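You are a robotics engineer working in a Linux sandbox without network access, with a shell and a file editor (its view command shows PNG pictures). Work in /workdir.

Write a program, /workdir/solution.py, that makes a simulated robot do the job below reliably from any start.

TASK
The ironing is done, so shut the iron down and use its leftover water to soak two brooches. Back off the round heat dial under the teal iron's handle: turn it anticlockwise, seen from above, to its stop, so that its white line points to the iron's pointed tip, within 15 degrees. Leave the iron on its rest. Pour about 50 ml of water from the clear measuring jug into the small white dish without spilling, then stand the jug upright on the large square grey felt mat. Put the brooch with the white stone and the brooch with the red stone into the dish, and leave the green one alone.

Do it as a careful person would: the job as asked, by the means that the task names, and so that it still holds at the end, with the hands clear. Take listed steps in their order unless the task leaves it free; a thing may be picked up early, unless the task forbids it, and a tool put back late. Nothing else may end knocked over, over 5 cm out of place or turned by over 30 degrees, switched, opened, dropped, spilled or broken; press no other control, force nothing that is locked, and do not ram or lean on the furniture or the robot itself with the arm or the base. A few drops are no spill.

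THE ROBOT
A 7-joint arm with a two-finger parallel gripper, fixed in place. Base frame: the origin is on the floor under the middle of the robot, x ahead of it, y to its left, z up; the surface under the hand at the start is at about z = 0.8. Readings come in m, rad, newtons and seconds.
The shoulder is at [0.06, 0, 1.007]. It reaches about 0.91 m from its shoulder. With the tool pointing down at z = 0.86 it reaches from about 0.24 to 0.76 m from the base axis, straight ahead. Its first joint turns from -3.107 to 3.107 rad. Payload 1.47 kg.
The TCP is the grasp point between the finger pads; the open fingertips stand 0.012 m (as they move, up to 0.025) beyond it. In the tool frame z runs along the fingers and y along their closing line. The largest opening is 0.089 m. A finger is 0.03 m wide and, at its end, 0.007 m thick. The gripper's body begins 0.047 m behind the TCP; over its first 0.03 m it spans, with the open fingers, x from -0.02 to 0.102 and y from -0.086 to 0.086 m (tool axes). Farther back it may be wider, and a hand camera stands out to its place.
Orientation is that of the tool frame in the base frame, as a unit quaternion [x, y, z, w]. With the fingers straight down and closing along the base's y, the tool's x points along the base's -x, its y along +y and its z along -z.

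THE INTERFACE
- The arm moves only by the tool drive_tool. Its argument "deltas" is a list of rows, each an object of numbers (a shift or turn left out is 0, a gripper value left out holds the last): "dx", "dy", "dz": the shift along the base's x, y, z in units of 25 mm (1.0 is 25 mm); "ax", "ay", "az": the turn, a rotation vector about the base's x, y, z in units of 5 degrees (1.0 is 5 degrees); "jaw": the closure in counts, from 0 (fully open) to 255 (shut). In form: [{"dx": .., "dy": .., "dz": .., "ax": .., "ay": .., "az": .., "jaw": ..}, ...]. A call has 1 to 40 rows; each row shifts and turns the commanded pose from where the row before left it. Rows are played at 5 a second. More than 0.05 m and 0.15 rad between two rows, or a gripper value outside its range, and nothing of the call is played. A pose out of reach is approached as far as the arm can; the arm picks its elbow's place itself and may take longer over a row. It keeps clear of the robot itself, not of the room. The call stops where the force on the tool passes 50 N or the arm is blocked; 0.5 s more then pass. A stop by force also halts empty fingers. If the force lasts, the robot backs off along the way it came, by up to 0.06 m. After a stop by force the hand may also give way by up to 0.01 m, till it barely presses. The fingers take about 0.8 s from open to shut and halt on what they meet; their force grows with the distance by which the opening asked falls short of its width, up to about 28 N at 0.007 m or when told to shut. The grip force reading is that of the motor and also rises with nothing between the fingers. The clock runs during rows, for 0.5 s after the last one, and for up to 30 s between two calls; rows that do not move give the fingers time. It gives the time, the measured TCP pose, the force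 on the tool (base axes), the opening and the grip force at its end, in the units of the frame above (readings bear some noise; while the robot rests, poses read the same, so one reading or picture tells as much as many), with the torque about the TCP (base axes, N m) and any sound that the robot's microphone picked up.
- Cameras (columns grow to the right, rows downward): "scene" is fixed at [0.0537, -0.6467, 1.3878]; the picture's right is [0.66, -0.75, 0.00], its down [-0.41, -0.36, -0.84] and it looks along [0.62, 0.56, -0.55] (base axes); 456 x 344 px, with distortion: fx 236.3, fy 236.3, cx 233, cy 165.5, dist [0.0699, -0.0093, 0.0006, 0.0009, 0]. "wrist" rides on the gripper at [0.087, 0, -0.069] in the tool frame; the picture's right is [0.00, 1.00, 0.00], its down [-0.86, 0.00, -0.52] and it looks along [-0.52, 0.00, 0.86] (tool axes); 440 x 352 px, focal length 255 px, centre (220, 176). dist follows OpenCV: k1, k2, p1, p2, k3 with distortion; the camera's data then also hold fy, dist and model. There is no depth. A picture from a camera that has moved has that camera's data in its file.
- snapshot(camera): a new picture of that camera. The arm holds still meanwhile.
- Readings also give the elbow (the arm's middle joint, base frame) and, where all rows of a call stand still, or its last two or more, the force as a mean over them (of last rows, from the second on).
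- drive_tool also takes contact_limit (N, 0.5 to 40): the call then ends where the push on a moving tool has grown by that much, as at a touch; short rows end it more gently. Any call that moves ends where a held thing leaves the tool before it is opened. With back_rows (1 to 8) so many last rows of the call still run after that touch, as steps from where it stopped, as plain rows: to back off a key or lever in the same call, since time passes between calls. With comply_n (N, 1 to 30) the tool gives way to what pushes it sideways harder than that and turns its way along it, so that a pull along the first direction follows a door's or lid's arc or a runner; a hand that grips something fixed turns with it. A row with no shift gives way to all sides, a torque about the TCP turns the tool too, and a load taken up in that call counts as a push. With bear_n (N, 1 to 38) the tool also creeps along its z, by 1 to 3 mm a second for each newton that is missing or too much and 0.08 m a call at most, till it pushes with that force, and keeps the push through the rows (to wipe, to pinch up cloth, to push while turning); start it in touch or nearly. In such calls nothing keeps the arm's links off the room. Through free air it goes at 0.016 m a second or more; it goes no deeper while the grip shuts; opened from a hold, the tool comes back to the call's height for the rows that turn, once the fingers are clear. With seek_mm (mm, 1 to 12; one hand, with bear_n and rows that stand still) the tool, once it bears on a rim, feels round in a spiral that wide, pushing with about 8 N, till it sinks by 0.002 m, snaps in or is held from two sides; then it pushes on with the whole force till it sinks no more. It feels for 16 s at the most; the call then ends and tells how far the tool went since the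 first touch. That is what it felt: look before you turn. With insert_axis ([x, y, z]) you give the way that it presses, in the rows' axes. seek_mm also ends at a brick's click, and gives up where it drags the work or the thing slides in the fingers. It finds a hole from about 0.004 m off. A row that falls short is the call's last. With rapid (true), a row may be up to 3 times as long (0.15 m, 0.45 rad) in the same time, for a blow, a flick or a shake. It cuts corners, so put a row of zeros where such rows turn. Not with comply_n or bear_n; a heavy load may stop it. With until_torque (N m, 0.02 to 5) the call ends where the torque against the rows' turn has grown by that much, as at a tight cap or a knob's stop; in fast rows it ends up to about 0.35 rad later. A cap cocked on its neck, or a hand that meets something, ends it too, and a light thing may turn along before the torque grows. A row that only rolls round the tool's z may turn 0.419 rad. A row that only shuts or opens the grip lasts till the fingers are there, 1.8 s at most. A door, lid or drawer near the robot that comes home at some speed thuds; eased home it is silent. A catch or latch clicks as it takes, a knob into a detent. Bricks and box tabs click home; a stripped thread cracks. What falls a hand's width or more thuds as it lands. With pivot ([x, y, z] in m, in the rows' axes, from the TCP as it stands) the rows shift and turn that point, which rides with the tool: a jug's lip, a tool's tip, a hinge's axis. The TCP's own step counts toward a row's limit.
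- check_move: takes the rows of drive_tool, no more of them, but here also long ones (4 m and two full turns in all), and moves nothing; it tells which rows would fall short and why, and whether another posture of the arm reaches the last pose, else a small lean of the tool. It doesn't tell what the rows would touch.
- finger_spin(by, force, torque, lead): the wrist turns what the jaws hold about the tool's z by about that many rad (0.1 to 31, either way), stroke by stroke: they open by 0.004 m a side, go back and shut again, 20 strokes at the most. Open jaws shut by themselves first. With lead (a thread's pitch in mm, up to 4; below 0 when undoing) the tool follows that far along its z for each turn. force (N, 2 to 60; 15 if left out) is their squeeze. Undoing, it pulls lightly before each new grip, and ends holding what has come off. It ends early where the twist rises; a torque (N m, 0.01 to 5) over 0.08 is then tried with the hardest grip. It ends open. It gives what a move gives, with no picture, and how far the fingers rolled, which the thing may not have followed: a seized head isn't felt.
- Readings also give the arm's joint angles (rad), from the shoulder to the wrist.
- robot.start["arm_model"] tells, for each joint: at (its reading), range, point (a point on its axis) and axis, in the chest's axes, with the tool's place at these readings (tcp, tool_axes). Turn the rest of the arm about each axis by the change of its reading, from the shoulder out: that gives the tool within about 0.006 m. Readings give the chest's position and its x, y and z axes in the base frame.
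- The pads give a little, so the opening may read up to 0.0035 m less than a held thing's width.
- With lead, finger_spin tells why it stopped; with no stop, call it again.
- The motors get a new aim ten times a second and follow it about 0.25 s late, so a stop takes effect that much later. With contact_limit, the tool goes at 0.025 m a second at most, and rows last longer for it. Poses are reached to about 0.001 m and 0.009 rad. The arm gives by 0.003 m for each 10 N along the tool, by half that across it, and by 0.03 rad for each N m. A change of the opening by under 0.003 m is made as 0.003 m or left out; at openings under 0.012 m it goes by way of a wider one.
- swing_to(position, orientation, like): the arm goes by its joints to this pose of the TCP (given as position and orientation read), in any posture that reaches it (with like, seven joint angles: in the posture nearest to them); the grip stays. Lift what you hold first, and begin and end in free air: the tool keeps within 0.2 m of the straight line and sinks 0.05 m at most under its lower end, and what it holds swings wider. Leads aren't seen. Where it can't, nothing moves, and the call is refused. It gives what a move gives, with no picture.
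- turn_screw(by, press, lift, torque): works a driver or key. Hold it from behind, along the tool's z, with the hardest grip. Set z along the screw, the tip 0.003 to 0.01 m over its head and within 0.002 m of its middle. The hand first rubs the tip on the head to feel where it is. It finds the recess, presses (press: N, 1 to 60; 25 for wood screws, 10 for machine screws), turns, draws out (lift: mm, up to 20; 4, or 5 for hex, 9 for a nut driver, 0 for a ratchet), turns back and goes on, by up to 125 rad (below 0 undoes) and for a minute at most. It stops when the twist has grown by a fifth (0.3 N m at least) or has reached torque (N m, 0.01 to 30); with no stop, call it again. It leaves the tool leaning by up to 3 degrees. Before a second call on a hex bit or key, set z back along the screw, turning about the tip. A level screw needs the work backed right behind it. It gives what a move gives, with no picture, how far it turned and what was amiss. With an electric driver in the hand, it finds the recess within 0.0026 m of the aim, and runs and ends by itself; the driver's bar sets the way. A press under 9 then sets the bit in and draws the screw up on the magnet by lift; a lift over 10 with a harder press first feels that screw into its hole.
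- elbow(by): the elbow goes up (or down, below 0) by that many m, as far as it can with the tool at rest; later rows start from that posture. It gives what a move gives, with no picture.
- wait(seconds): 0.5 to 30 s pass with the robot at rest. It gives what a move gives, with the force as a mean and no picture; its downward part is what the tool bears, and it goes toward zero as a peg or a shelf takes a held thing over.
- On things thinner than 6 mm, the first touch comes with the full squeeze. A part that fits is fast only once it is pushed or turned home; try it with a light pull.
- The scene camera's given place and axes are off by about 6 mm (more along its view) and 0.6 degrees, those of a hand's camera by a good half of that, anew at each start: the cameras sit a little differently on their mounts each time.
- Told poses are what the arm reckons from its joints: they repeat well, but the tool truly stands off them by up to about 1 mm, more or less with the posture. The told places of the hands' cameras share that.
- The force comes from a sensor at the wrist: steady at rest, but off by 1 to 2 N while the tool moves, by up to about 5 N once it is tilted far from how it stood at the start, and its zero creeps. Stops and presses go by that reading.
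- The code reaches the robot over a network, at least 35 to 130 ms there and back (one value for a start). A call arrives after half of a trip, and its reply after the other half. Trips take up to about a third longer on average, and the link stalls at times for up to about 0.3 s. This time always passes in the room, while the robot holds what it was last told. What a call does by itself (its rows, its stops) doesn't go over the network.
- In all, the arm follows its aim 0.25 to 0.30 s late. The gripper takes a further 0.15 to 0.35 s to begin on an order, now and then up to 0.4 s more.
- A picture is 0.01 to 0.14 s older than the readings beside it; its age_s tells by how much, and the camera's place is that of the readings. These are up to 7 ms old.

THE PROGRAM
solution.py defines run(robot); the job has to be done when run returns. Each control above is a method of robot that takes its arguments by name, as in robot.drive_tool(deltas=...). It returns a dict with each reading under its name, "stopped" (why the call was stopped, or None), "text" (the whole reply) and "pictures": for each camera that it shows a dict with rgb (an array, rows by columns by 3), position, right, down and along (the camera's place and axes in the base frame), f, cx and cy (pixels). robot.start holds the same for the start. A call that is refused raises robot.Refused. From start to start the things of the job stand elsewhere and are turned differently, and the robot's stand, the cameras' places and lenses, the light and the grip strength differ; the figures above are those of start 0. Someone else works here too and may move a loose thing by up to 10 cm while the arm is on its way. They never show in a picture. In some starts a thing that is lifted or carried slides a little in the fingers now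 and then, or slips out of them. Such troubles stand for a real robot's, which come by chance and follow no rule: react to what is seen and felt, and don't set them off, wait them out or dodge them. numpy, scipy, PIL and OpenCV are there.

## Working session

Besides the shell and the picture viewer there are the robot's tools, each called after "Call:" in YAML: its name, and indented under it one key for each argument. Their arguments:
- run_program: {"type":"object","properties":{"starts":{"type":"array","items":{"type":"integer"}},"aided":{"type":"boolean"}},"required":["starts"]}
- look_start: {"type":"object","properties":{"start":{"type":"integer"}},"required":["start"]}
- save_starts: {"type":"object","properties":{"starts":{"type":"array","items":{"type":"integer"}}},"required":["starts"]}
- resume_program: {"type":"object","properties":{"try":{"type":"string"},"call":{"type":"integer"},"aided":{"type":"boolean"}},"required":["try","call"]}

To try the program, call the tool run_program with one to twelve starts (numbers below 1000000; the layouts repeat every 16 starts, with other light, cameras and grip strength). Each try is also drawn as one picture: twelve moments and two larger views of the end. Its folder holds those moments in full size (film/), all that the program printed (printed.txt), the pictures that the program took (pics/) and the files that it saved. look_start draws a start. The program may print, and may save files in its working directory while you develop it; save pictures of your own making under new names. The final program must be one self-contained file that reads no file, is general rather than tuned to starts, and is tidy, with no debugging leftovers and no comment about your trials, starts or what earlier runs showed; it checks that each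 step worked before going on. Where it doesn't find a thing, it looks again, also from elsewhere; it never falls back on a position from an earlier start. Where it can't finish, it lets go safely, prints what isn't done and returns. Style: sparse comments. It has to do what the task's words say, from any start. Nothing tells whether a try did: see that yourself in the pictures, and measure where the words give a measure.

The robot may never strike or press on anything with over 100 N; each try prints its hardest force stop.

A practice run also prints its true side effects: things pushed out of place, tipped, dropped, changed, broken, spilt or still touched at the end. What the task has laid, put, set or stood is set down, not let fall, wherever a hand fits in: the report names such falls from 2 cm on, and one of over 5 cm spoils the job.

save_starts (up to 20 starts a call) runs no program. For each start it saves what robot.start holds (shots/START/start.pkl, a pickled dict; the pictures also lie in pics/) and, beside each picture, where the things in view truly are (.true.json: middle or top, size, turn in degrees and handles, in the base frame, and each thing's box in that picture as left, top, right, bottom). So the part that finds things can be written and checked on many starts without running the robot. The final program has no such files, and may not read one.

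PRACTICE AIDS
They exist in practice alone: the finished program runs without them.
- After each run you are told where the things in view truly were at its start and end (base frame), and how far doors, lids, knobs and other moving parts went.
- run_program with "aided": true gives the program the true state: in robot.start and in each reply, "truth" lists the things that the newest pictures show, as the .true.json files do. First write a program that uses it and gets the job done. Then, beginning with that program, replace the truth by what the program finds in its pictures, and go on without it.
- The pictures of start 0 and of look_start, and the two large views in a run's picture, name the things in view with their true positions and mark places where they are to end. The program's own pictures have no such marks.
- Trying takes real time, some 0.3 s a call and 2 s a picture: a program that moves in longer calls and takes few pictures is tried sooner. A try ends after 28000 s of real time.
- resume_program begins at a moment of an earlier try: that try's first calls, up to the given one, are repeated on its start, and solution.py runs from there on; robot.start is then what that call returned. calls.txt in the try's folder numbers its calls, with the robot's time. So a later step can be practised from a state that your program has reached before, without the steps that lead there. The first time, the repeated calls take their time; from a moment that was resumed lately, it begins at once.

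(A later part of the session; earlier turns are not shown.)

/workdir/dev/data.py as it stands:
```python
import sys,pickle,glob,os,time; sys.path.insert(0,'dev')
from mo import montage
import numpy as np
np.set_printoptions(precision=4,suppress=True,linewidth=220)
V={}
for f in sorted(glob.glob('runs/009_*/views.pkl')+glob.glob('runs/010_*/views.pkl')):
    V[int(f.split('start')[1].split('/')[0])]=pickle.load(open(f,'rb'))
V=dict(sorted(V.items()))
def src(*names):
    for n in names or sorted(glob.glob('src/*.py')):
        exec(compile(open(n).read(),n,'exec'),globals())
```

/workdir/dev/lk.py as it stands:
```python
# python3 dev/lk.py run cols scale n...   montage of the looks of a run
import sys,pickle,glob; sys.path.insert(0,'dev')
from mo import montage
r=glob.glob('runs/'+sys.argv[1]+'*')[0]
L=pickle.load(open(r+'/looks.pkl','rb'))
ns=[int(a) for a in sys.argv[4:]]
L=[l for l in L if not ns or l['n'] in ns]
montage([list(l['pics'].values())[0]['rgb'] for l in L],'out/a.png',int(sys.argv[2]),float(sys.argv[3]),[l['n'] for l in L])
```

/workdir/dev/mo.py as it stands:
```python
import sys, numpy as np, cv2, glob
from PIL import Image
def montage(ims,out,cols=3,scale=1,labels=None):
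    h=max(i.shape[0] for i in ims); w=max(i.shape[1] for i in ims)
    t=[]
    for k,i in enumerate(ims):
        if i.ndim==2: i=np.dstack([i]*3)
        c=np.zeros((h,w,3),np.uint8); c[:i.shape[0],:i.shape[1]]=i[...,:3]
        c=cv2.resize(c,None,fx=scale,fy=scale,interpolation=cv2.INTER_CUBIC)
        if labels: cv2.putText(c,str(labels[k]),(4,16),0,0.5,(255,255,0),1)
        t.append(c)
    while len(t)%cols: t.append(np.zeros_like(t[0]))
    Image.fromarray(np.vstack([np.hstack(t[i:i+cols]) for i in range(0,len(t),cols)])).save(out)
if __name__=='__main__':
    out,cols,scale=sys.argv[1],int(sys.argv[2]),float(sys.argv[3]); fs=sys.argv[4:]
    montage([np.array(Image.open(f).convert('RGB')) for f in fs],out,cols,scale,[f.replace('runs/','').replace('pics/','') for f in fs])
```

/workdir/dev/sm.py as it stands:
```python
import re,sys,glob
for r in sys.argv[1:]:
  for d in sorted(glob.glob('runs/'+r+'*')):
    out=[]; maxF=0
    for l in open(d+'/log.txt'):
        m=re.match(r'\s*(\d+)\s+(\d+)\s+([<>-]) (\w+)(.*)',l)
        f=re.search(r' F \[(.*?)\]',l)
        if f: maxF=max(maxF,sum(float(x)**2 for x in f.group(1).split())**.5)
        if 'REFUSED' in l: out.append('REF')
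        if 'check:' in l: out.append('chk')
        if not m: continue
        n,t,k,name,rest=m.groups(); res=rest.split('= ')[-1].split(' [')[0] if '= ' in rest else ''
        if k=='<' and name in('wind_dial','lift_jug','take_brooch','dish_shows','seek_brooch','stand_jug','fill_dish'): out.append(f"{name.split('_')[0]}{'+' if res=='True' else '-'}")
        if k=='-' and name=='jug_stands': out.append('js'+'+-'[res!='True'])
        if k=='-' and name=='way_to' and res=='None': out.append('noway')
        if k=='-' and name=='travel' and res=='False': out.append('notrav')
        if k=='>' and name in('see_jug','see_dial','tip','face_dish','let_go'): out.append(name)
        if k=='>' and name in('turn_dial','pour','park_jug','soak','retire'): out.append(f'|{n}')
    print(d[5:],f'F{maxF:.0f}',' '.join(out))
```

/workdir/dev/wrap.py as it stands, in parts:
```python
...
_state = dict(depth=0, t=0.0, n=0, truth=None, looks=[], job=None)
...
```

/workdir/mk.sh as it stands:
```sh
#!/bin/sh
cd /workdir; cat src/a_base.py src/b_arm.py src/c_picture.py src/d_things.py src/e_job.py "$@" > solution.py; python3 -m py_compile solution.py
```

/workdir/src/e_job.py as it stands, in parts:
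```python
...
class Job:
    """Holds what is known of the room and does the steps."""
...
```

```bash
cd /workdir; cat > dev/regrip.py <<'EOF'


# ---- development: exercise the regrip path on some starts
import os as _os
_start = int(_os.getcwd().rsplit("start", 1)[-1]) if "start" in _os.getcwd() else -1
_overlap, _take = Job.overlap, Job.take_jug


def _fake_overlap(self):
    if _start in (48, 54, 57, 59) and self.tipped and _state.get("takes", 0) < 2:
        return 0.01
    return _overlap(self)


def _count_take(self):
    _state["takes"] = _state.get("takes", 0) + 1
    return _take(self)


Job.overlap, Job.take_jug = _fake_overlap, _count_take
EOF
./mk.sh dev/wrap.py dev/regrip.py
```

```text
(no output)
```

Call:
run_program:
  starts: [48,49,50,51,52,53,54,55,56,57,58,59]
  aided: true

```text
start 48: the program ran to its end; ended at 250 s after 147 calls; force stops 0; side effects: none; picture: runs/018_start48/film.png
truly, at the start (base frame, m): iron heat dial middle [0.665, 0.24, 0.885], turned to 170.0 degrees (shut 0.0, open 270.0); measuring jug middle [0.613, 0.455, 0.872], turned -93.0 degrees; trinket dish middle [0.268, -0.125, 0.812], turned 97.0 degrees; pressing mat top [0.743, -0.16, 0.811], turned -90.0 degrees; hijab brooch middle [0.713, 0.04, 0.817], turned -90.0 degrees; hijab brooch middle [0.543, 0.06, 0.817], turned -90.0 degrees
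truly, at the end (base frame, m): iron heat dial middle [0.664, 0.239, 0.885], turned to 0.7 degrees (shut 0.0, open 270.0); measuring jug middle [0.389, -0.043, 0.872], turned 99.0 degrees; trinket dish middle [0.268, -0.125, 0.812], turned 97.0 degrees; pressing mat top [0.743, -0.16, 0.811], turned -90.0 degrees; hijab brooch middle [0.713, 0.04, 0.817], turned -90.0 degrees; hijab brooch middle [0.543, 0.06, 0.817], turned -90.0 degrees; iron middle [0.649, 0.239, 0.882], turned 0.0 degrees
truly, parts that move: iron heat dial turns from 0 (shut) to 270 (open) degrees: 170 at the start, 0 to 170.1 on the way, 0.7 at the end; water spray trigger turns from 0 (shut) to 20 (open) degrees: -0 at the start, -0 to -0 on the way, -0 at the end
Stopped: could not find the jug. Not done: pour 50 ml; stand the jug on the mat; soak the white brooch; soak the red brooch; clear the hand
calls 147 time 250.0 poured [16]

start 49: the program ran to its end; ended at 332 s after 164 calls; force stops 0; side effects: none; picture: runs/018_start49/film.png
truly, at the start (base frame, m): iron heat dial middle [0.665, 0.29, 0.885], turned to 170.0 degrees (shut 0.0, open 270.0); measuring jug middle [0.589, 0.497, 0.872], turned -30.0 degrees; trinket dish middle [0.262, 0.321, 0.812], turned 173.0 degrees; pressing mat top [0.717, -0.097, 0.811], turned -90.0 degrees; hijab brooch middle [0.687, 0.103, 0.817], turned -90.0 degrees; hijab brooch middle [0.517, 0.123, 0.817], turned -90.0 degrees; pressing mat middle [0.717, -0.097, 0.806], turned -90.0 degrees
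truly, at the end (base frame, m): iron heat dial middle [0.664, 0.29, 0.885], turned to 0.2 degrees (shut 0.0, open 270.0); measuring jug middle [0.565, -0.202, 0.884], turned -112.0 degrees; trinket dish middle [0.262, 0.321, 0.812], turned 174.0 degrees; pressing mat top [0.717, -0.097, 0.811], turned -90.0 degrees
truly, parts that move: iron heat dial turns from 0 (shut) to 270 (open) degrees: 170 at the start, 0 to 170.3 on the way, 0.2 at the end; water spray trigger turns from 0 (shut) to 20 (open) degrees: -0 at the start, -0 to -0 on the way, -0 at the end; left table drawer slides from 0 (shut) to 300 (open) mm: 0 at the start, 0 to 0 on the way, 0 at the end
calls 164 time 331.6 poured [12, 31, 49]

start 50: the program ran to its end; ended at 279 s after 141 calls; force stops 0; side effects: none; picture: runs/018_start50/film.png
truly, at the start (base frame, m): iron heat dial middle [0.665, 0.29, 0.885], turned to 170.0 degrees (shut 0.0, open 270.0); measuring jug middle [0.557, 0.487, 0.872], turned -48.0 degrees; trinket dish middle [0.347, 0.315, 0.812], turned -156.0 degrees; pressing mat top [0.681, -0.11, 0.811], turned -90.0 degrees; hijab brooch middle [0.651, 0.09, 0.817], turned -90.0 degrees; hijab brooch middle [0.481, 0.11, 0.817], turned -90.0 degrees; pressing mat middle [0.681, -0.11, 0.806], turned -90.0 degrees; hijab brooch middle [0.711, -0.17, 0.817], turned -90.0 degrees
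truly, at the end (base frame, m): iron heat dial middle [0.664, 0.289, 0.885], turned to 0.4 degrees (shut 0.0, open 270.0); measuring jug middle [0.52, -0.2, 0.884], turned 180.0 degrees; trinket dish middle [0.348, 0.315, 0.812], turned -157.0 degrees; pressing mat top [0.681, -0.11, 0.811], turned -90.0 degrees
truly, parts that move: iron heat dial turns from 0 (shut) to 270 (open) degrees: 170 at the start, 0 to 170.2 on the way, 0.4 at the end; water spray trigger turns from 0 (shut) to 20 (open) degrees: -0 at the start, -0 to -0 on the way, -0 at the end; left table drawer slides from 0 (shut) to 300 (open) mm: 0 at the start, 0 to 0 on the way, 0 at the end; middle table drawer slides from 0 (shut) to 300 (open) mm: 0 at the start, 0 to 0 on the way, 0 at the end
calls 141 time 279.4 poured [22, 45]

start 51: the program ran to its end; ended at 284 s after 143 calls; force stops 0; side effects: none; picture: runs/018_start51/film.png
truly, at the start (base frame, m): iron heat dial middle [0.665, 0.19, 0.885], turned to 170.0 degrees (shut 0.0, open 270.0); measuring jug middle [0.562, 0.376, 0.872], turned -167.0 degrees; trinket dish middle [0.297, -0.014, 0.812], turned 147.0 degrees; pressing mat top [0.692, -0.21, 0.811], turned -90.0 degrees; hijab brooch middle [0.662, -0.01, 0.817], turned -90.0 degrees; hijab brooch middle [0.492, 0.01, 0.817], turned -90.0 degrees; iron middle [0.65, 0.19, 0.882], turned 0.0 degrees; iron rest middle [0.65, 0.19, 0.803], turned -90.0 degrees; left table drawer middle [0.388, 0.112, 0.676], slid to 0.0 (shut 0.0, open 0.3)
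truly, at the end (base frame, m): iron heat dial middle [0.663, 0.19, 0.885], turned to 0.6 degrees (shut 0.0, open 270.0); measuring jug middle [0.541, -0.311, 0.884], turned -107.0 degrees; trinket dish middle [0.297, -0.014, 0.812], turned 147.0 degrees; pressing mat top [0.692, -0.21, 0.811], turned -90.0 degrees; iron middle [0.648, 0.19, 0.882], turned 0.0 degrees; iron rest middle [0.649, 0.19, 0.803], turned -90.0 degrees
truly, parts that move: iron heat dial turns from 0 (shut) to 270 (open) degrees: 170 at the start, 0 to 170.5 on the way, 0.6 at the end; left table drawer slides from 0 (shut) to 300 (open) mm: 0 at the start, 0 to 0 on the way, 0 at the end; water spray trigger turns from 0 (shut) to 20 (open) degrees: -0 at the start, -0 to -0 on the way, -0 at the end; middle table drawer slides from 0 (shut) to 300 (open) mm: 0 at the start, 0 to 0 on the way, 0 at the end
calls 143 time 283.7 poured [34, 51]

start 52: the program ran to its end; ended at 298 s after 147 calls; force stops 0; side effects: none; picture: runs/018_start52/film.png
truly, at the start (base frame, m): iron heat dial middle [0.665, 0.24, 0.885], turned to 170.0 degrees (shut 0.0, open 270.0); measuring jug middle [0.63, 0.432, 0.872], turned -91.0 degrees; trinket dish middle [0.44, 0.2, 0.812], turned 92.0 degrees; pressing mat top [0.692, -0.16, 0.811], turned -90.0 degrees; hijab brooch middle [0.662, 0.04, 0.817], turned -90.0 degrees; hijab brooch middle [0.492, 0.06, 0.817], turned -90.0 degrees
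truly, at the end (base frame, m): iron heat dial middle [0.664, 0.24, 0.885], turned to 0.7 degrees (shut 0.0, open 270.0); measuring jug middle [0.531, -0.248, 0.884], turned -174.0 degrees; trinket dish middle [0.44, 0.2, 0.812], turned 92.0 degrees; pressing mat top [0.692, -0.16, 0.811], turned -90.0 degrees; iron middle [0.649, 0.24, 0.882], turned 0.0 degrees
truly, parts that move: iron heat dial turns from 0 (shut) to 270 (open) degrees: 170 at the start, 0 to 170.1 on the way, 0.7 at the end; water spray trigger turns from 0 (shut) to 20 (open) degrees: -0 at the start, -0 to -0 on the way, -0 at the end
calls 147 time 298.4 poured [39, 48]

start 53: the program ran to its end; ended at 280 s after 144 calls; force stops 0; side effects: none; picture: runs/018_start53/film.png
truly, at the start (base frame, m): iron heat dial middle [0.665, 0.24, 0.885], turned to 170.0 degrees (shut 0.0, open 270.0); measuring jug middle [0.613, 0.42, 0.872], turned -81.0 degrees; trinket dish middle [0.266, 0.257, 0.812], turned -125.0 degrees; pressing mat top [0.735, -0.16, 0.811], turned -90.0 degrees; hijab brooch middle [0.705, 0.04, 0.817], turned -90.0 degrees; hijab brooch middle [0.535, 0.06, 0.817], turned -90.0 degrees; iron middle [0.65, 0.24, 0.882], turned 0.0 degrees; iron rest middle [0.65, 0.24, 0.803], turned -90.0 degrees; left table drawer middle [0.388, 0.162, 0.676], slid to 0.0 (shut 0.0, open 0.3)
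truly, at the end (base frame, m): iron heat dial middle [0.664, 0.24, 0.885], turned to 0.6 degrees (shut 0.0, open 270.0); measuring jug middle [0.579, -0.264, 0.884], turned -120.0 degrees; trinket dish middle [0.267, 0.258, 0.812], turned -126.0 degrees; pressing mat top [0.735, -0.16, 0.811], turned -90.0 degrees; iron middle [0.649, 0.24, 0.882], turned 0.0 degrees
truly, parts that move: iron heat dial turns from 0 (shut) to 270 (open) degrees: 170 at the start, 0.2 to 170.2 on the way, 0.6 at the end; left table drawer slides from 0 (shut) to 300 (open) mm: 0 at the start, 0 to 0 on the way, 0 at the end; water spray trigger turns from 0 (shut) to 20 (open) degrees: -0 at the start, -0 to -0 on the way, -0 at the end; middle table drawer slides from 0 (shut) to 300 (open) mm: 0 at the start, 0 to 0 on the way, 0 at the end
calls 144 time 279.7 poured [26, 48]

start 54: the program ran to its end; ended at 402 s after 203 calls; force stops 0; side effects: none; picture: runs/018_start54/film.png
truly, at the start (base frame, m): iron heat dial middle [0.665, 0.24, 0.885], turned to 170.0 degrees (shut 0.0, open 270.0); measuring jug middle [0.659, 0.402, 0.872], turned -3.0 degrees; trinket dish middle [0.254, 0.297, 0.812], turned -76.0 degrees; pressing mat top [0.717, -0.125, 0.811], turned -90.0 degrees; hijab brooch middle [0.687, 0.075, 0.817], turned -90.0 degrees; hijab brooch middle [0.517, 0.095, 0.817], turned -90.0 degrees
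truly, at the end (base frame, m): iron heat dial middle [0.664, 0.239, 0.885], turned to 0.4 degrees (shut 0.0, open 270.0); measuring jug middle [0.553, -0.211, 0.884], turned 169.0 degrees; trinket dish middle [0.254, 0.298, 0.812], turned -75.0 degrees; pressing mat top [0.717, -0.125, 0.811], turned -90.0 degrees; iron middle [0.649, 0.239, 0.882], turned 0.0 degrees
truly, parts that move: iron heat dial turns from 0 (shut) to 270 (open) degrees: 170 at the start, 0 to 170.1 on the way, 0.4 at the end; water spray trigger turns from 0 (shut) to 20 (open) degrees: -0 at the start, -0 to -0 on the way, -0 at the end; left table drawer slides from 0 (shut) to 300 (open) mm: 0 at the start, 0 to 0 on the way, 0 at the end
calls 203 time 402.0 poured [30, 30, 36, 45]

start 55: the program ran to its end; ended at 325 s after 178 calls; force stops 0; side effects: none; picture: runs/018_start55/film.png
truly, at the start (base frame, m): iron heat dial middle [0.665, 0.24, 0.885], turned to 170.0 degrees (shut 0.0, open 270.0); measuring jug middle [0.458, 0.443, 0.872], turned -141.0 degrees; trinket dish middle [0.257, 0.109, 0.812], turned -173.0 degrees; pressing mat top [0.717, -0.126, 0.811], turned -90.0 degrees; hijab brooch middle [0.687, 0.074, 0.817], turned -90.0 degrees; hijab brooch middle [0.517, 0.094, 0.817], turned -90.0 degrees; iron middle [0.65, 0.24, 0.882], turned 0.0 degrees; iron rest middle [0.65, 0.24, 0.803], turned -90.0 degrees
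truly, at the end (base frame, m): iron heat dial middle [0.662, 0.24, 0.885], turned to 0.7 degrees (shut 0.0, open 270.0); measuring jug middle [0.568, -0.223, 0.884], turned -102.0 degrees; trinket dish middle [0.257, 0.109, 0.812], turned -173.0 degrees; pressing mat top [0.717, -0.126, 0.811], turned -90.0 degrees; iron middle [0.647, 0.24, 0.882], turned 0.0 degrees
truly, parts that move: iron heat dial turns from 0 (shut) to 270 (open) degrees: 170 at the start, 0 to 171.1 on the way, 0.7 at the end; water spray trigger turns from 0 (shut) to 20 (open) degrees: -0 at the start, -0 to -0 on the way, -0 at the end
calls 178 time 324.8 poured [36, 49]

start 56: the program ran to its end; ended at 274 s after 141 calls; force stops 0; side effects: none; picture: runs/018_start56/film.png
truly, at the start (base frame, m): iron heat dial middle [0.665, 0.24, 0.885], turned to 170.0 degrees (shut 0.0, open 270.0); measuring jug middle [0.48, 0.451, 0.872], turned 1.0 degrees; trinket dish middle [0.318, -0.079, 0.812], turned -115.0 degrees; pressing mat top [0.717, -0.127, 0.811], turned -90.0 degrees; hijab brooch middle [0.687, 0.073, 0.817], turned -90.0 degrees; hijab brooch middle [0.517, 0.093, 0.817], turned -90.0 degrees; pressing mat middle [0.717, -0.127, 0.806], turned -90.0 degrees; hijab brooch middle [0.747, -0.187, 0.817], turned -90.0 degrees
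truly, at the end (base frame, m): iron heat dial middle [0.664, 0.239, 0.885], turned to 0.7 degrees (shut 0.0, open 270.0); measuring jug middle [0.569, -0.233, 0.884], turned 89.0 degrees; trinket dish middle [0.318, -0.08, 0.812], turned -113.0 degrees; pressing mat top [0.717, -0.127, 0.811], turned -90.0 degrees; iron middle [0.649, 0.239, 0.882], turned 0.0 degrees
truly, parts that move: iron heat dial turns from 0 (shut) to 270 (open) degrees: 170 at the start, -0 to 170.8 on the way, 0.7 at the end; water spray trigger turns from 0 (shut) to 20 (open) degrees: -0 at the start, -0 to -0 on the way, -0 at the end; middle table drawer slides from 0 (shut) to 300 (open) mm: 0 at the start, 0 to 0 on the way, 0 at the end
calls 141 time 273.5 poured [32, 45]

start 57: the program ran to its end; ended at 392 s after 202 calls; force stops 0; side effects: none; picture: runs/018_start57/film.png
truly, at the start (base frame, m): iron heat dial middle [0.665, 0.29, 0.885], turned to 170.0 degrees (shut 0.0, open 270.0); measuring jug middle [0.656, 0.488, 0.872], turned 163.0 degrees; trinket dish middle [0.276, 0.296, 0.812], turned -132.0 degrees; pressing mat top [0.696, -0.11, 0.811], turned -90.0 degrees; hijab brooch middle [0.666, 0.09, 0.817], turned -90.0 degrees; hijab brooch middle [0.496, 0.11, 0.817], turned -90.0 degrees; iron middle [0.65, 0.29, 0.882], turned 0.0 degrees; iron rest middle [0.65, 0.29, 0.803], turned -90.0 degrees; left table drawer middle [0.388, 0.212, 0.676], slid to 0.0 (shut 0.0, open 0.3)
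truly, at the end (base frame, m): iron heat dial middle [0.663, 0.29, 0.885], turned to 0.7 degrees (shut 0.0, open 270.0); measuring jug middle [0.541, -0.21, 0.884], turned -120.0 degrees; trinket dish middle [0.276, 0.297, 0.812], turned -131.0 degrees; pressing mat top [0.696, -0.11, 0.811], turned -90.0 degrees
truly, parts that move: iron heat dial turns from 0 (shut) to 270 (open) degrees: 170 at the start, 0 to 170.8 on the way, 0.7 at the end; left table drawer slides from 0 (shut) to 300 (open) mm: 0 at the start, 0 to 0 on the way, 0 at the end; water spray trigger turns from 0 (shut) to 20 (open) degrees: -0 at the start, -0 to -0 on the way, -0 at the end; middle table drawer slides from 0 (shut) to 300 (open) mm: 0 at the start, 0 to 0 on the way, 0 at the end
calls 202 time 391.5 poured [25, 24, 33, 44, 45]

start 58: the program ran to its end; ended at 324 s after 160 calls; force stops 0; side effects: none; picture: runs/018_start58/film.png
truly, at the start (base frame, m): iron heat dial middle [0.665, 0.24, 0.885], turned to 170.0 degrees (shut 0.0, open 270.0); measuring jug middle [0.558, 0.443, 0.872], turned -136.0 degrees; trinket dish middle [0.259, 0.211, 0.812], turned -103.0 degrees; pressing mat top [0.682, -0.16, 0.811], turned -90.0 degrees; hijab brooch middle [0.652, 0.04, 0.817], turned -90.0 degrees; hijab brooch middle [0.482, 0.06, 0.817], turned -90.0 degrees
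truly, at the end (base frame, m): iron heat dial middle [0.664, 0.239, 0.885], turned to 0.5 degrees (shut 0.0, open 270.0); measuring jug middle [0.534, -0.266, 0.884], turned -98.0 degrees; trinket dish middle [0.261, 0.21, 0.812], turned -104.0 degrees; pressing mat top [0.682, -0.16, 0.811], turned -90.0 degrees; iron middle [0.649, 0.239, 0.882], turned 0.0 degrees
truly, parts that move: iron heat dial turns from 0 (shut) to 270 (open) degrees: 170 at the start, 0 to 170.2 on the way, 0.5 at the end; water spray trigger turns from 0 (shut) to 20 (open) degrees: -0 at the start, -0 to -0 on the way, -0 at the end; left table drawer slides from 0 (shut) to 300 (open) mm: 0 at the start, 0 to 0 on the way, 0 at the end; middle table drawer slides from 0 (shut) to 300 (open) mm: 0 at the start, 0 to 0 on the way, 0 at the end
calls 160 time 323.8 poured [23, 39, 46]

start 59: the program ran to its end; ended at 125 s after 62 calls; force stops 0; side effects: jug is still touched; picture: runs/018_start59/film.png
truly, at the start (base frame, m): iron heat dial middle [0.665, 0.24, 0.885], turned to 170.0 degrees (shut 0.0, open 270.0); measuring jug middle [0.55, 0.431, 0.872], turned 74.0 degrees; trinket dish middle [0.348, 0.158, 0.812], turned 23.0 degrees; pressing mat top [0.717, -0.13, 0.811], turned -90.0 degrees; hijab brooch middle [0.687, 0.07, 0.817], turned -90.0 degrees; hijab brooch middle [0.517, 0.09, 0.817], turned -90.0 degrees
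truly, at the end (base frame, m): iron heat dial middle [0.664, 0.239, 0.885], turned to 0.5 degrees (shut 0.0, open 270.0); measuring jug middle [0.548, 0.435, 0.896], turned 74.0 degrees; trinket dish middle [0.348, 0.158, 0.812], turned 23.0 degrees; pressing mat top [0.717, -0.13, 0.811], turned -90.0 degrees; hijab brooch middle [0.687, 0.07, 0.817], turned -90.0 degrees; hijab brooch middle [0.517, 0.09, 0.817], turned -90.0 degrees; water spray trigger middle [0.789, 0.46, 0.98], turned to -0.0 degrees (shut 0.0, open 20.0); iron middle [0.649, 0.239, 0.882], turned 0.0 degrees; iron rest middle [0.649, 0.239, 0.803], turned -90.0 degrees; water spray middle [0.82, 0.46, 0.912], turned 0.0 degrees
truly, parts that move: iron heat dial turns from 0 (shut) to 270 (open) degrees: 170 at the start, 0 to 170.1 on the way, 0.5 at the end; water spray trigger turns from 0 (shut) to 20 (open) degrees: -0 at the start, -0 to -0 on the way, -0 at the end
Stopped: could not get to the dish. Not done: pour 50 ml; stand the jug on the mat; soak the white brooch; soak the red brooch; clear the hand
The hand could not be cleared: found no place to stand the jug
calls 62 time 125.1 poured None
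```

```bash
cd /workdir; python3 dev/sm.py 018; grep -n "" runs/018_start59/log.txt | sed -n '/> pour/,$p' | cut -c1-220 | awk '!/way_to.*None/ || c++<6' | head -80
```

```text
018_start48 F5 |6 see_dial wind+ |46 see_jug js+ js+ lift+ face_dish tip fill- js+ stand+ see_jug REF REF REF REF REF REF notrav REF REF REF REF REF REF notrav REF REF REF REF REF REF notrav let_go |146
018_start49 F6 |6 see_dial wind+ |46 see_jug js+ js+ lift+ face_dish tip tip tip fill+ |112 noway js+ stand+ |126 take+ face_dish dish+ |145 take+ face_dish dish+ |163
018_start50 F5 |6 see_dial wind+ |46 see_jug js+ js+ lift+ face_dish tip tip fill+ |94 js+ stand+ |105 take+ face_dish dish+ |123 take+ face_dish dish+ |140
018_start51 F5 |6 see_dial wind+ |46 see_jug js+ js+ lift+ face_dish tip tip fill+ |93 js+ stand+ |107 take+ face_dish dish+ |125 take+ face_dish dish+ |142
018_start52 F5 |6 see_dial wind+ |48 see_jug js+ js+ lift+ face_dish tip tip fill+ |100 js+ stand+ |111 take+ face_dish dish+ |129 take+ face_dish dish+ |146
018_start53 F6 |6 see_dial wind+ |46 see_jug js+ js+ lift+ face_dish tip tip fill+ |93 noway js+ stand+ |107 take+ face_dish dish+ |126 take+ face_dish dish+ |143
018_start54 F5 |6 see_dial wind+ |48 see_jug js+ js+ lift+ face_dish tip fill- js+ stand+ see_jug notrav js+ js+ lift+ face_dish tip tip fill+ |151 js+ stand+ |165 take+ face_dish dish+ |184 take+ face_dish dish+ |202
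018_start55 F5 |6 see_dial wind+ |46 see_jug js+ js+ lift+ face_dish tip tip fill+ |93 js+ stand+ |107 take+ face_dish take- take+ face_dish dish+ |142 take- seek+ take- take+ face_dish dish+ |177
018_start56 F5 |6 see_dial wind+ |46 see_jug js+ js+ lift+ face_dish tip tip fill+ |94 js+ stand+ |105 take+ face_dish dish+ |123 take+ face_dish dish+ |140
018_start57 F6 |6 see_dial wind+ |46 see_jug notrav js+ js+ lift+ face_dish tip fill- js+ stand+ see_jug js+ js+ lift+ face_dish tip tip tip fill+ |152 noway js+ stand+ |166 take+ face_dish dish+ |184 take+ face_dish dish+ |201
018_start58 F6 |6 see_dial wind+ |46 see_jug js+ js+ lift+ face_dish tip tip tip fill+ |110 js+ stand+ |124 take+ face_dish dish+ |142 take+ face_dish dish+ |159
018_start59 F5 |6 see_dial wind+ |46 see_jug js+ js+ lift+ face_dish noway noway noway noway noway noway noway noway noway noway noway noway noway noway noway noway noway noway noway noway noway noway noway noway noway noway noway noway noway noway noway noway noway noway noway noway noway noway noway noway noway noway noway noway noway noway noway noway noway noway noway noway noway noway noway noway noway noway noway noway noway noway noway noway noway noway noway noway noway noway noway noway noway noway noway noway noway noway noway noway noway let_go noway noway noway noway noway noway noway noway noway noway noway noway
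70: 46    98 > pour
71: 46    98  > take_jug
72: 46    98   > see_jug
73: 48   101    - travel ([0.5432 0.3785 1.066 ], R(x>86,z[ 0.04  0.52 -0.86])) = True [0.0s]
74: 49   101    - find_jug <pic 49> fn 0.8 1 = ([0.5457 0.4164 0.8   ], 253.8, 2.18) [0.7s]
75: 50   105    - travel ([0.4851 0.3941 1.0569], R(x>21,z[ 0.62  0.23 -0.75])) = True [0.0s]
76: 51   105    - find_jug <pic 51> fn 0.8 1 = ([0.5456 0.4163 0.8   ], 253.7, 2.294) [0.7s]
77: 51   105    - jug_water (<pic 49>, <pic 51>) ([0.5456 0.4163 0.8   ], R(x>-106,z[0. 0. 1.])) = 357.3 [0.0s]
78: 51   105   < see_jug = 357.3 [1.4s]
79: 52   108     drive_tool 2 [0.485  0.3941 1.0565] F [ 0.15 -0.06 -0.04] T [0.   0.02 0.01] w=0.0297 0.0  
80: 53   113   - travel ([0.5113 0.4677 1.0019], R(x>-146,z[ 0.03 -0.04 -1.  ])) [ 0.8209  0.7031  0.0013  0.9394 -0.0519  1.5115 -2.9043] = True [0.0s]
81: 54   113   - marks <pic 54> fit 2.13 tilt -0.00 at pinch [-0.8 -0.2  0.3] turn [-0.  -0.  -1.4] pinch -130 z 0.1220
82: 54   113   - jug_stands <pic 54> ([-0.037  -0.0441  0.122 ], R(x>-40,z[ 0.03  0.04 -1.  ])) = True [0.1s]
83: 55   114     drive_tool 2 [0.5123 0.4666 0.9825] F [-0.3  0.3  0.3] T [-0.07 -0.04  0.  ] w=0.0297 0.1  
84: 56   117     drive_tool 12 [0.513  0.4645 0.922 ] F [0.3 0.3 0.2] T [-0.03  0.05  0.  ] w=0.0297 0.1  
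85: 57   117   - marks <pic 57> fit 2.21 tilt 0.00 at pinch [-2.4 -0.4  1.1] turn [ 0.01  0.   -2.49] pinch -130 z 0.1220
86: 57   117   - jug_stands <pic 57> ([-0.037  -0.0441  0.122 ], R(x>-40,z[ 0.03  0.04 -1.  ])) = True [0.1s]
87: 57   117   > lift_jug <pic 57>
88: 58   119      wait 0 [0.5129 0.4645 0.922 ] F [0.16 0.25 0.17] T [-0.05  0.01  0.  ] w=0.0297 0.0  
89: 59   121      drive_tool 2 [0.5134 0.464  0.922 ] F [ 0.78 -0.32  0.2 ] T [-0.07 -0.05  0.03] w=0.0056 27.5  
90: 60   124      drive_tool 10 [0.5126 0.4651 0.9467] F [ 0.   0.3 -4.9] T [0.18 0.17 0.01] w=0.0056 27.4  
91: 61   125      wait 0 [0.5127 0.465  0.9466] F [ 0.15  0.13 -5.02] T [0.2  0.17 0.  ] w=0.0056 27.5  
92: 62   125      TRUTH: jug [0.548 0.435 0.896] yaw=74.0 tilt=2
93: 62   125    - marks <pic 62> fit 1.93 tilt 1.01 at pinch [-1.7 -2.3 -0.6] turn [-0.86  0.81  0.43] pinch -130 z 0.1220
94: 62   125    - jug_water (<pic 57>) ([0.5456 0.4163 0.8   ], R(x>-106,z[0. 0. 1.])) = 364 [0.0s]
95: 62   125   < lift_jug = True [0.4s]
96: 62   125  < take_jug = None [2.6s]
97: 62   125  > fill_dish
98: 62   125   > face_dish fn fn
99: 62   125    - way_to ([0.3326 0.2655 0.842 ], R(x>30,z[0. 0. 1.])) = None [2.6s]
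100: 62   125    - way_to ([0.3514 0.2666 0.842 ], R(x>20,z[0. 0. 1.])) = None [2.5s]
101: 62   125    - way_to ([0.3143 0.2612 0.842 ], R(x>40,z[0. 0. 1.])) = None [2.4s]
102: 62   125    - way_to ([0.37   0.2644 0.842 ], R(x>10,z[0. 0. 1.])) = None [2.7s]
103: 62   125    - way_to ([0.2971 0.2539 0.842 ], R(x>50,z[0. 0. 1.])) = None [2.3s]
104: 62   125    - way_to ([0.2814 0.2436 0.842 ], R(x>60,z[0. 0. 1.])) = None [2.4s]
180: 62   125 > let_go
181: 62   125  > stand_jug arr(200, 3)
```

```bash
cd /workdir; sed -n '/> stand_jug/,$p' runs/018_start48/log.txt | cut -c1-220 | head -120
```

```text
 82   170  > stand_jug arr(200, 3)
 83   170   - way_to ([ 0.39  -0.06   0.828], R(x>-80,z[ 0. -0.  1.])) = [28: ..([ 0.39  -0.06   0.828], R(x>-80,z[0. 0. 1.]))] [0.0s]
 84   177     drive_tool 28 [ 0.4189 -0.0094  0.95  ] F [-0.2 -0.3 -4.7] T [ 0.27 -0.17  0.  ] w=0.0055 23.8  
 84   177   > lower_jug
 85   179      wait 0 [ 0.4189 -0.0095  0.9504] F [-0.05 -0.31 -4.76] T [ 0.27 -0.14  0.  ] w=0.0055 24.3  
 86   179      TRUTH: jug [ 0.389 -0.042  0.901] yaw=100.0 tilt=0
 86   179    - marks <pic 86> fit 2.84 tilt 0.15 at pinch [ 0.1  0.1 -0. ] turn [ 0.12  0.01 -0.05] pinch 140 z 0.1229
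 87   181      drive_tool 6 [ 0.4189 -0.0096  0.9324] F [-0.2 -0.3 -4.7] T [ 0.28 -0.16  0.  ] w=0.0055 23.8  
 88   185      drive_tool 25 [ 0.4192 -0.0099  0.9216] F [-0.5 -0.6 -3. ] T [ 0.22 -0.19 -0.02] w=0.0055 23.7 stopped in row 18: the force on the tool changed by as much as was ask 
 89   186      drive_tool 2 [ 0.4192 -0.0099  0.9216] F [-0.4 -0.5 -3.1] T [ 0.2  -0.16 -0.01] w=0.0055 23.4  
 90   187      wait 0 [ 0.4192 -0.0099  0.9216] F [-0.4  -0.45 -3.24] T [ 0.21 -0.18 -0.01] w=0.0055 23.0  
 91   188      drive_tool 2 [ 0.4193 -0.0098  0.9216] F [-0.9 -0.1 -0.5] T [ 0.17 -0.15 -0.02] w=0.0055 23.6  
 92   189      wait 0 [ 0.4192 -0.0098  0.9216] F [-0.79 -0.21 -0.37] T [ 0.17 -0.15 -0.01] w=0.0055 23.5  
 92   189   < lower_jug = [ 0.3903 -0.06    0.8   ] [0.4s]
 93   192     drive_tool 2 [ 0.4192 -0.0098  0.9216] F [-0.39 -0.51 -0.55] T [ 0.07  0.   -0.01] w=0.0299 0.1  
 94   194     drive_tool 10 [ 0.4225 -0.005   0.9948] F [-0.5 -0.4  0.1] T [ 0.06 -0.08  0.  ] w=0.0299 0.2  
 95   194     TRUTH: jug [ 0.389 -0.043  0.872] yaw=99.0 tilt=0
 95   194   - marks <pic 95> fit 1.56 tilt -0.00 at pinch [ 1.   2.7 -0.1] turn [ 0.01 -0.   -1.35] pinch 140 z 0.1230
 95   194   - jug_stands <pic 95> ([-0.044   0.0363  0.123 ], R(x>49,z[ 0.06 -0.06 -1.  ])) = True [0.1s]
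 95   194  < stand_jug = True [0.9s]
 95   194  > take_jug
 95   194   > see_jug
 96   194    REFUSED swing_to it found no way there; nothing moved
 98   196    REFUSED swing_to it found no way there; nothing moved
 99   196    REFUSED swing_to it found no way there; nothing moved
101   198    REFUSED swing_to it found no way there; nothing moved
102   198    REFUSED swing_to it found no way there; nothing moved
104   199    REFUSED swing_to it found no way there; nothing moved
104   199    - travel ([ 0.3594 -0.0816  1.066 ], R(x>35,z[ 0.42  0.29 -0.86])) = False [0.0s]
105   203    - travel ([ 0.3348 -0.0267  1.0569], R(x>-30,z[ 0.57 -0.33 -0.75])) = True [0.0s]
106   203    - find_jug <pic 106> fn 0.8 1 = None [0.8s]
107   203    REFUSED swing_to it found no way there; nothing moved
109   205    REFUSED swing_to it found no way there; nothing moved
110   205    REFUSED swing_to it found no way there; nothing moved
112   207    REFUSED swing_to it found no way there; nothing moved
113   207    REFUSED swing_to it found no way there; nothing moved
115   209    REFUSED swing_to it found no way there; nothing moved
115   209    - travel ([ 0.312  -0.1255  1.08  ], R(x>40,z[ 0.6   0.5  -0.63])) = False [0.0s]
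116   212    - travel ([ 0.3691 -0.0278  1.118 ], R(x>-55,z[ 0.29 -0.42 -0.86])) = True [0.0s]
117   212    - find_jug <pic 117> fn 0.8 1 = None [0.6s]
118   215    - travel ([ 0.4656 -0.0729  1.1348], R(x>-10,z[ 0.05 -0.01 -1.  ])) = True [0.0s]
119   215    - find_jug <pic 119> fn 0.8 1 = None [0.4s]
120   215    REFUSED swing_to it found no way there; nothing moved
122   217    REFUSED swing_to it found no way there; nothing moved
123   217    REFUSED swing_to it found no way there; nothing moved
125   218    REFUSED swing_to it found no way there; nothing moved
126   218    REFUSED swing_to it found no way there; nothing moved
128   219    REFUSED swing_to it found no way there; nothing moved
128   219    - travel ([ 0.2592 -0.0823  1.1057], R(x>10,z[ 0.82  0.14 -0.56])) = False [0.0s]
129   222    - travel ([0.5014 0.31   1.176 ], R(x>0,z[ 0.52  0.   -0.86])) = True [0.0s]
130   222    - find_jug <pic 130> = None [1.3s]
131   224    - travel ([0.4542 0.36   1.1465], R(x>0,z[ 0.33  0.   -0.94])) = True [0.0s]
132   224    - find_jug <pic 132> = None [1.4s]
133   226    - travel ([0.5636 0.36   1.1242], R(x>0,z[ 0.66  0.   -0.75])) = True [0.0s]
134   226    - find_jug <pic 134> = None [1.2s]
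135   230    - travel ([ 0.3938 -0.2     1.1353], R(x>0,z[ 0.16  0.   -0.99])) = True [0.0s]
136   230    - find_jug <pic 136> = None [1.0s]
137   233    - travel ([ 0.6378 -0.05    1.1075], R(x>0,z[ 0.63  0.   -0.78])) = True [0.0s]
138   233    - find_jug <pic 138> = None [1.3s]
139   236    - travel ([0.4968 0.08   1.1179], R(x>0,z[ 0.36  0.   -0.93])) = True [0.0s]
140   236    - find_jug <pic 140> = None [1.2s]
141   238    - travel ([0.4289 0.1    1.1728], R(x>0,z[ 0.09  0.   -1.  ])) = True [0.0s]
142   238    - find_jug <pic 142> = None [1.0s]
143   242    - travel ([ 0.5214 -0.12    1.176 ], R(x>0,z[ 0.52  0.   -0.86])) = True [0.0s]
144   242    - find_jug <pic 144> = None [1.4s]
144   242 > let_go
145   245    drive_tool 2 [ 0.5214 -0.1201  1.1756] F [-0.46 -0.39  0.17] T [ 0.04 -0.06  0.03] w=0.042 0.0  
146   248    drive_tool 12 [ 0.4899 -0.1199  1.2275] F [-0.1 -0.3 -0.2] T [ 0.04 -0.01  0.02] w=0.042 0.2  
146   248  > retire
147   250   - travel ([0.4289 0.1    1.1728], R(x>0,z[ 0.09  0.   -1.  ])) = True [0.0s]
147   250  < retire = None [0.0s]
147   250 < let_go = None [0.0s]
```

```bash
cd /workdir; python3 dev/lk.py 018_start48 3 1 95 106 117 119 140 142; cat dev/base.py; cat dev/rp.py | head -60
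```

```text
exec(open('dev/data.py').read()); src()
def loadrun(r):
    L=pickle.load(open(f'runs/{r}/looks.pkl','rb')); return [l for l in L if 'wrist' in l['pics']]
P=lambda l: Picture(l['pics']['wrist'],l['mount'],l['opening'])
def tj(l): return next((t for t in l['truth'] if t['name']=='measuring jug'),None)
def tpose(T,z): return at_height(np.array(T['centre'])-0.0148*heading(T['yaw']),z),rot_z(T['yaw']+180)
# replay the in-hand tracker on logged runs
exec(open('dev/k4.py').read().split("if __name__")[0])
import multiprocessing as mp
def episodes(r):
    L=loadrun(r); held=[l['hold'] is not None and l['opening']<0.012 for l in L]; eps=[]
    for k in range(1,len(L)):
        if held[k] and not held[k-1]:
            e=k
            while e<len(L) and held[e]: e+=1
            eps.append((L[k-1],L[k:e]))
    return eps
def errs(pose,l,last):
    T=tj(l) or last; a=pose[1]
    tilt=np.degrees(np.arccos(a[2,2])); c=pose[0]+a@[-0.0148,0,0.072]
    return tilt-T.get('tilt',0), (c-T['centre'])*1e3, T
RUNS=[d[5:] for d in sorted(glob.glob('runs/01[5-9]_*')+glob.glob('runs/02*_*')) if os.path.exists(d+'/looks.pkl')]
def evaluate(track,runs=RUNS,verbose=True):
    global one
    def one(r):
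        out=[]
        for pre,looks in episodes(r):
            if len(looks)<3 or not looks[0]['truth']: continue
            hold0=looks[0]['hold']; jug=compose(pre['pose'],inverse(hold0)); jug=(at_height(jug[0],.8),rot_z(bearing(jug[1][:,0])))
            hold0=compose(inverse(jug),pre['pose'])
            poses=track(pre,jug,hold0,looks); last=None; E=[]; s=''
            for l,(p,f) in zip(looks,poses):
                dt,dc,last=errs(p,l,last); E.append((dt,norm(dc),last.get('tilt',0)>20))
                h=compose(inverse(p),l['pose']); n=compose(l['pose'],inverse(hold0))
                s+=f" {tilt_of(p)-tilt_of(n):.1f}"+('*' if last.get('tilt',0)>20 else '')+f"[{dt:.0f},{norm(dc):.0f}]"
            E=np.array(E,float); hi=E[:,2]>0
            out.append((f"{r} az{bearing(hold0[0]):.0f} f{np.mean([f for _,f in poses]):.1f}",s,E))
        return out
    with mp.Pool(2) as pool: res=[o for x in pool.map(_one,runs) for o in x]
    for name,s,E in res:
        hi=E[:,2]>0
        print(name,f"tiltbias {E[hi,0].mean() if hi.any() else 0:.2f} up {np.abs(E[~hi,0]).max():.1f} pos {E[:,1].max():.0f}",s if verbose else '')
def _one(r): return one(r)
```

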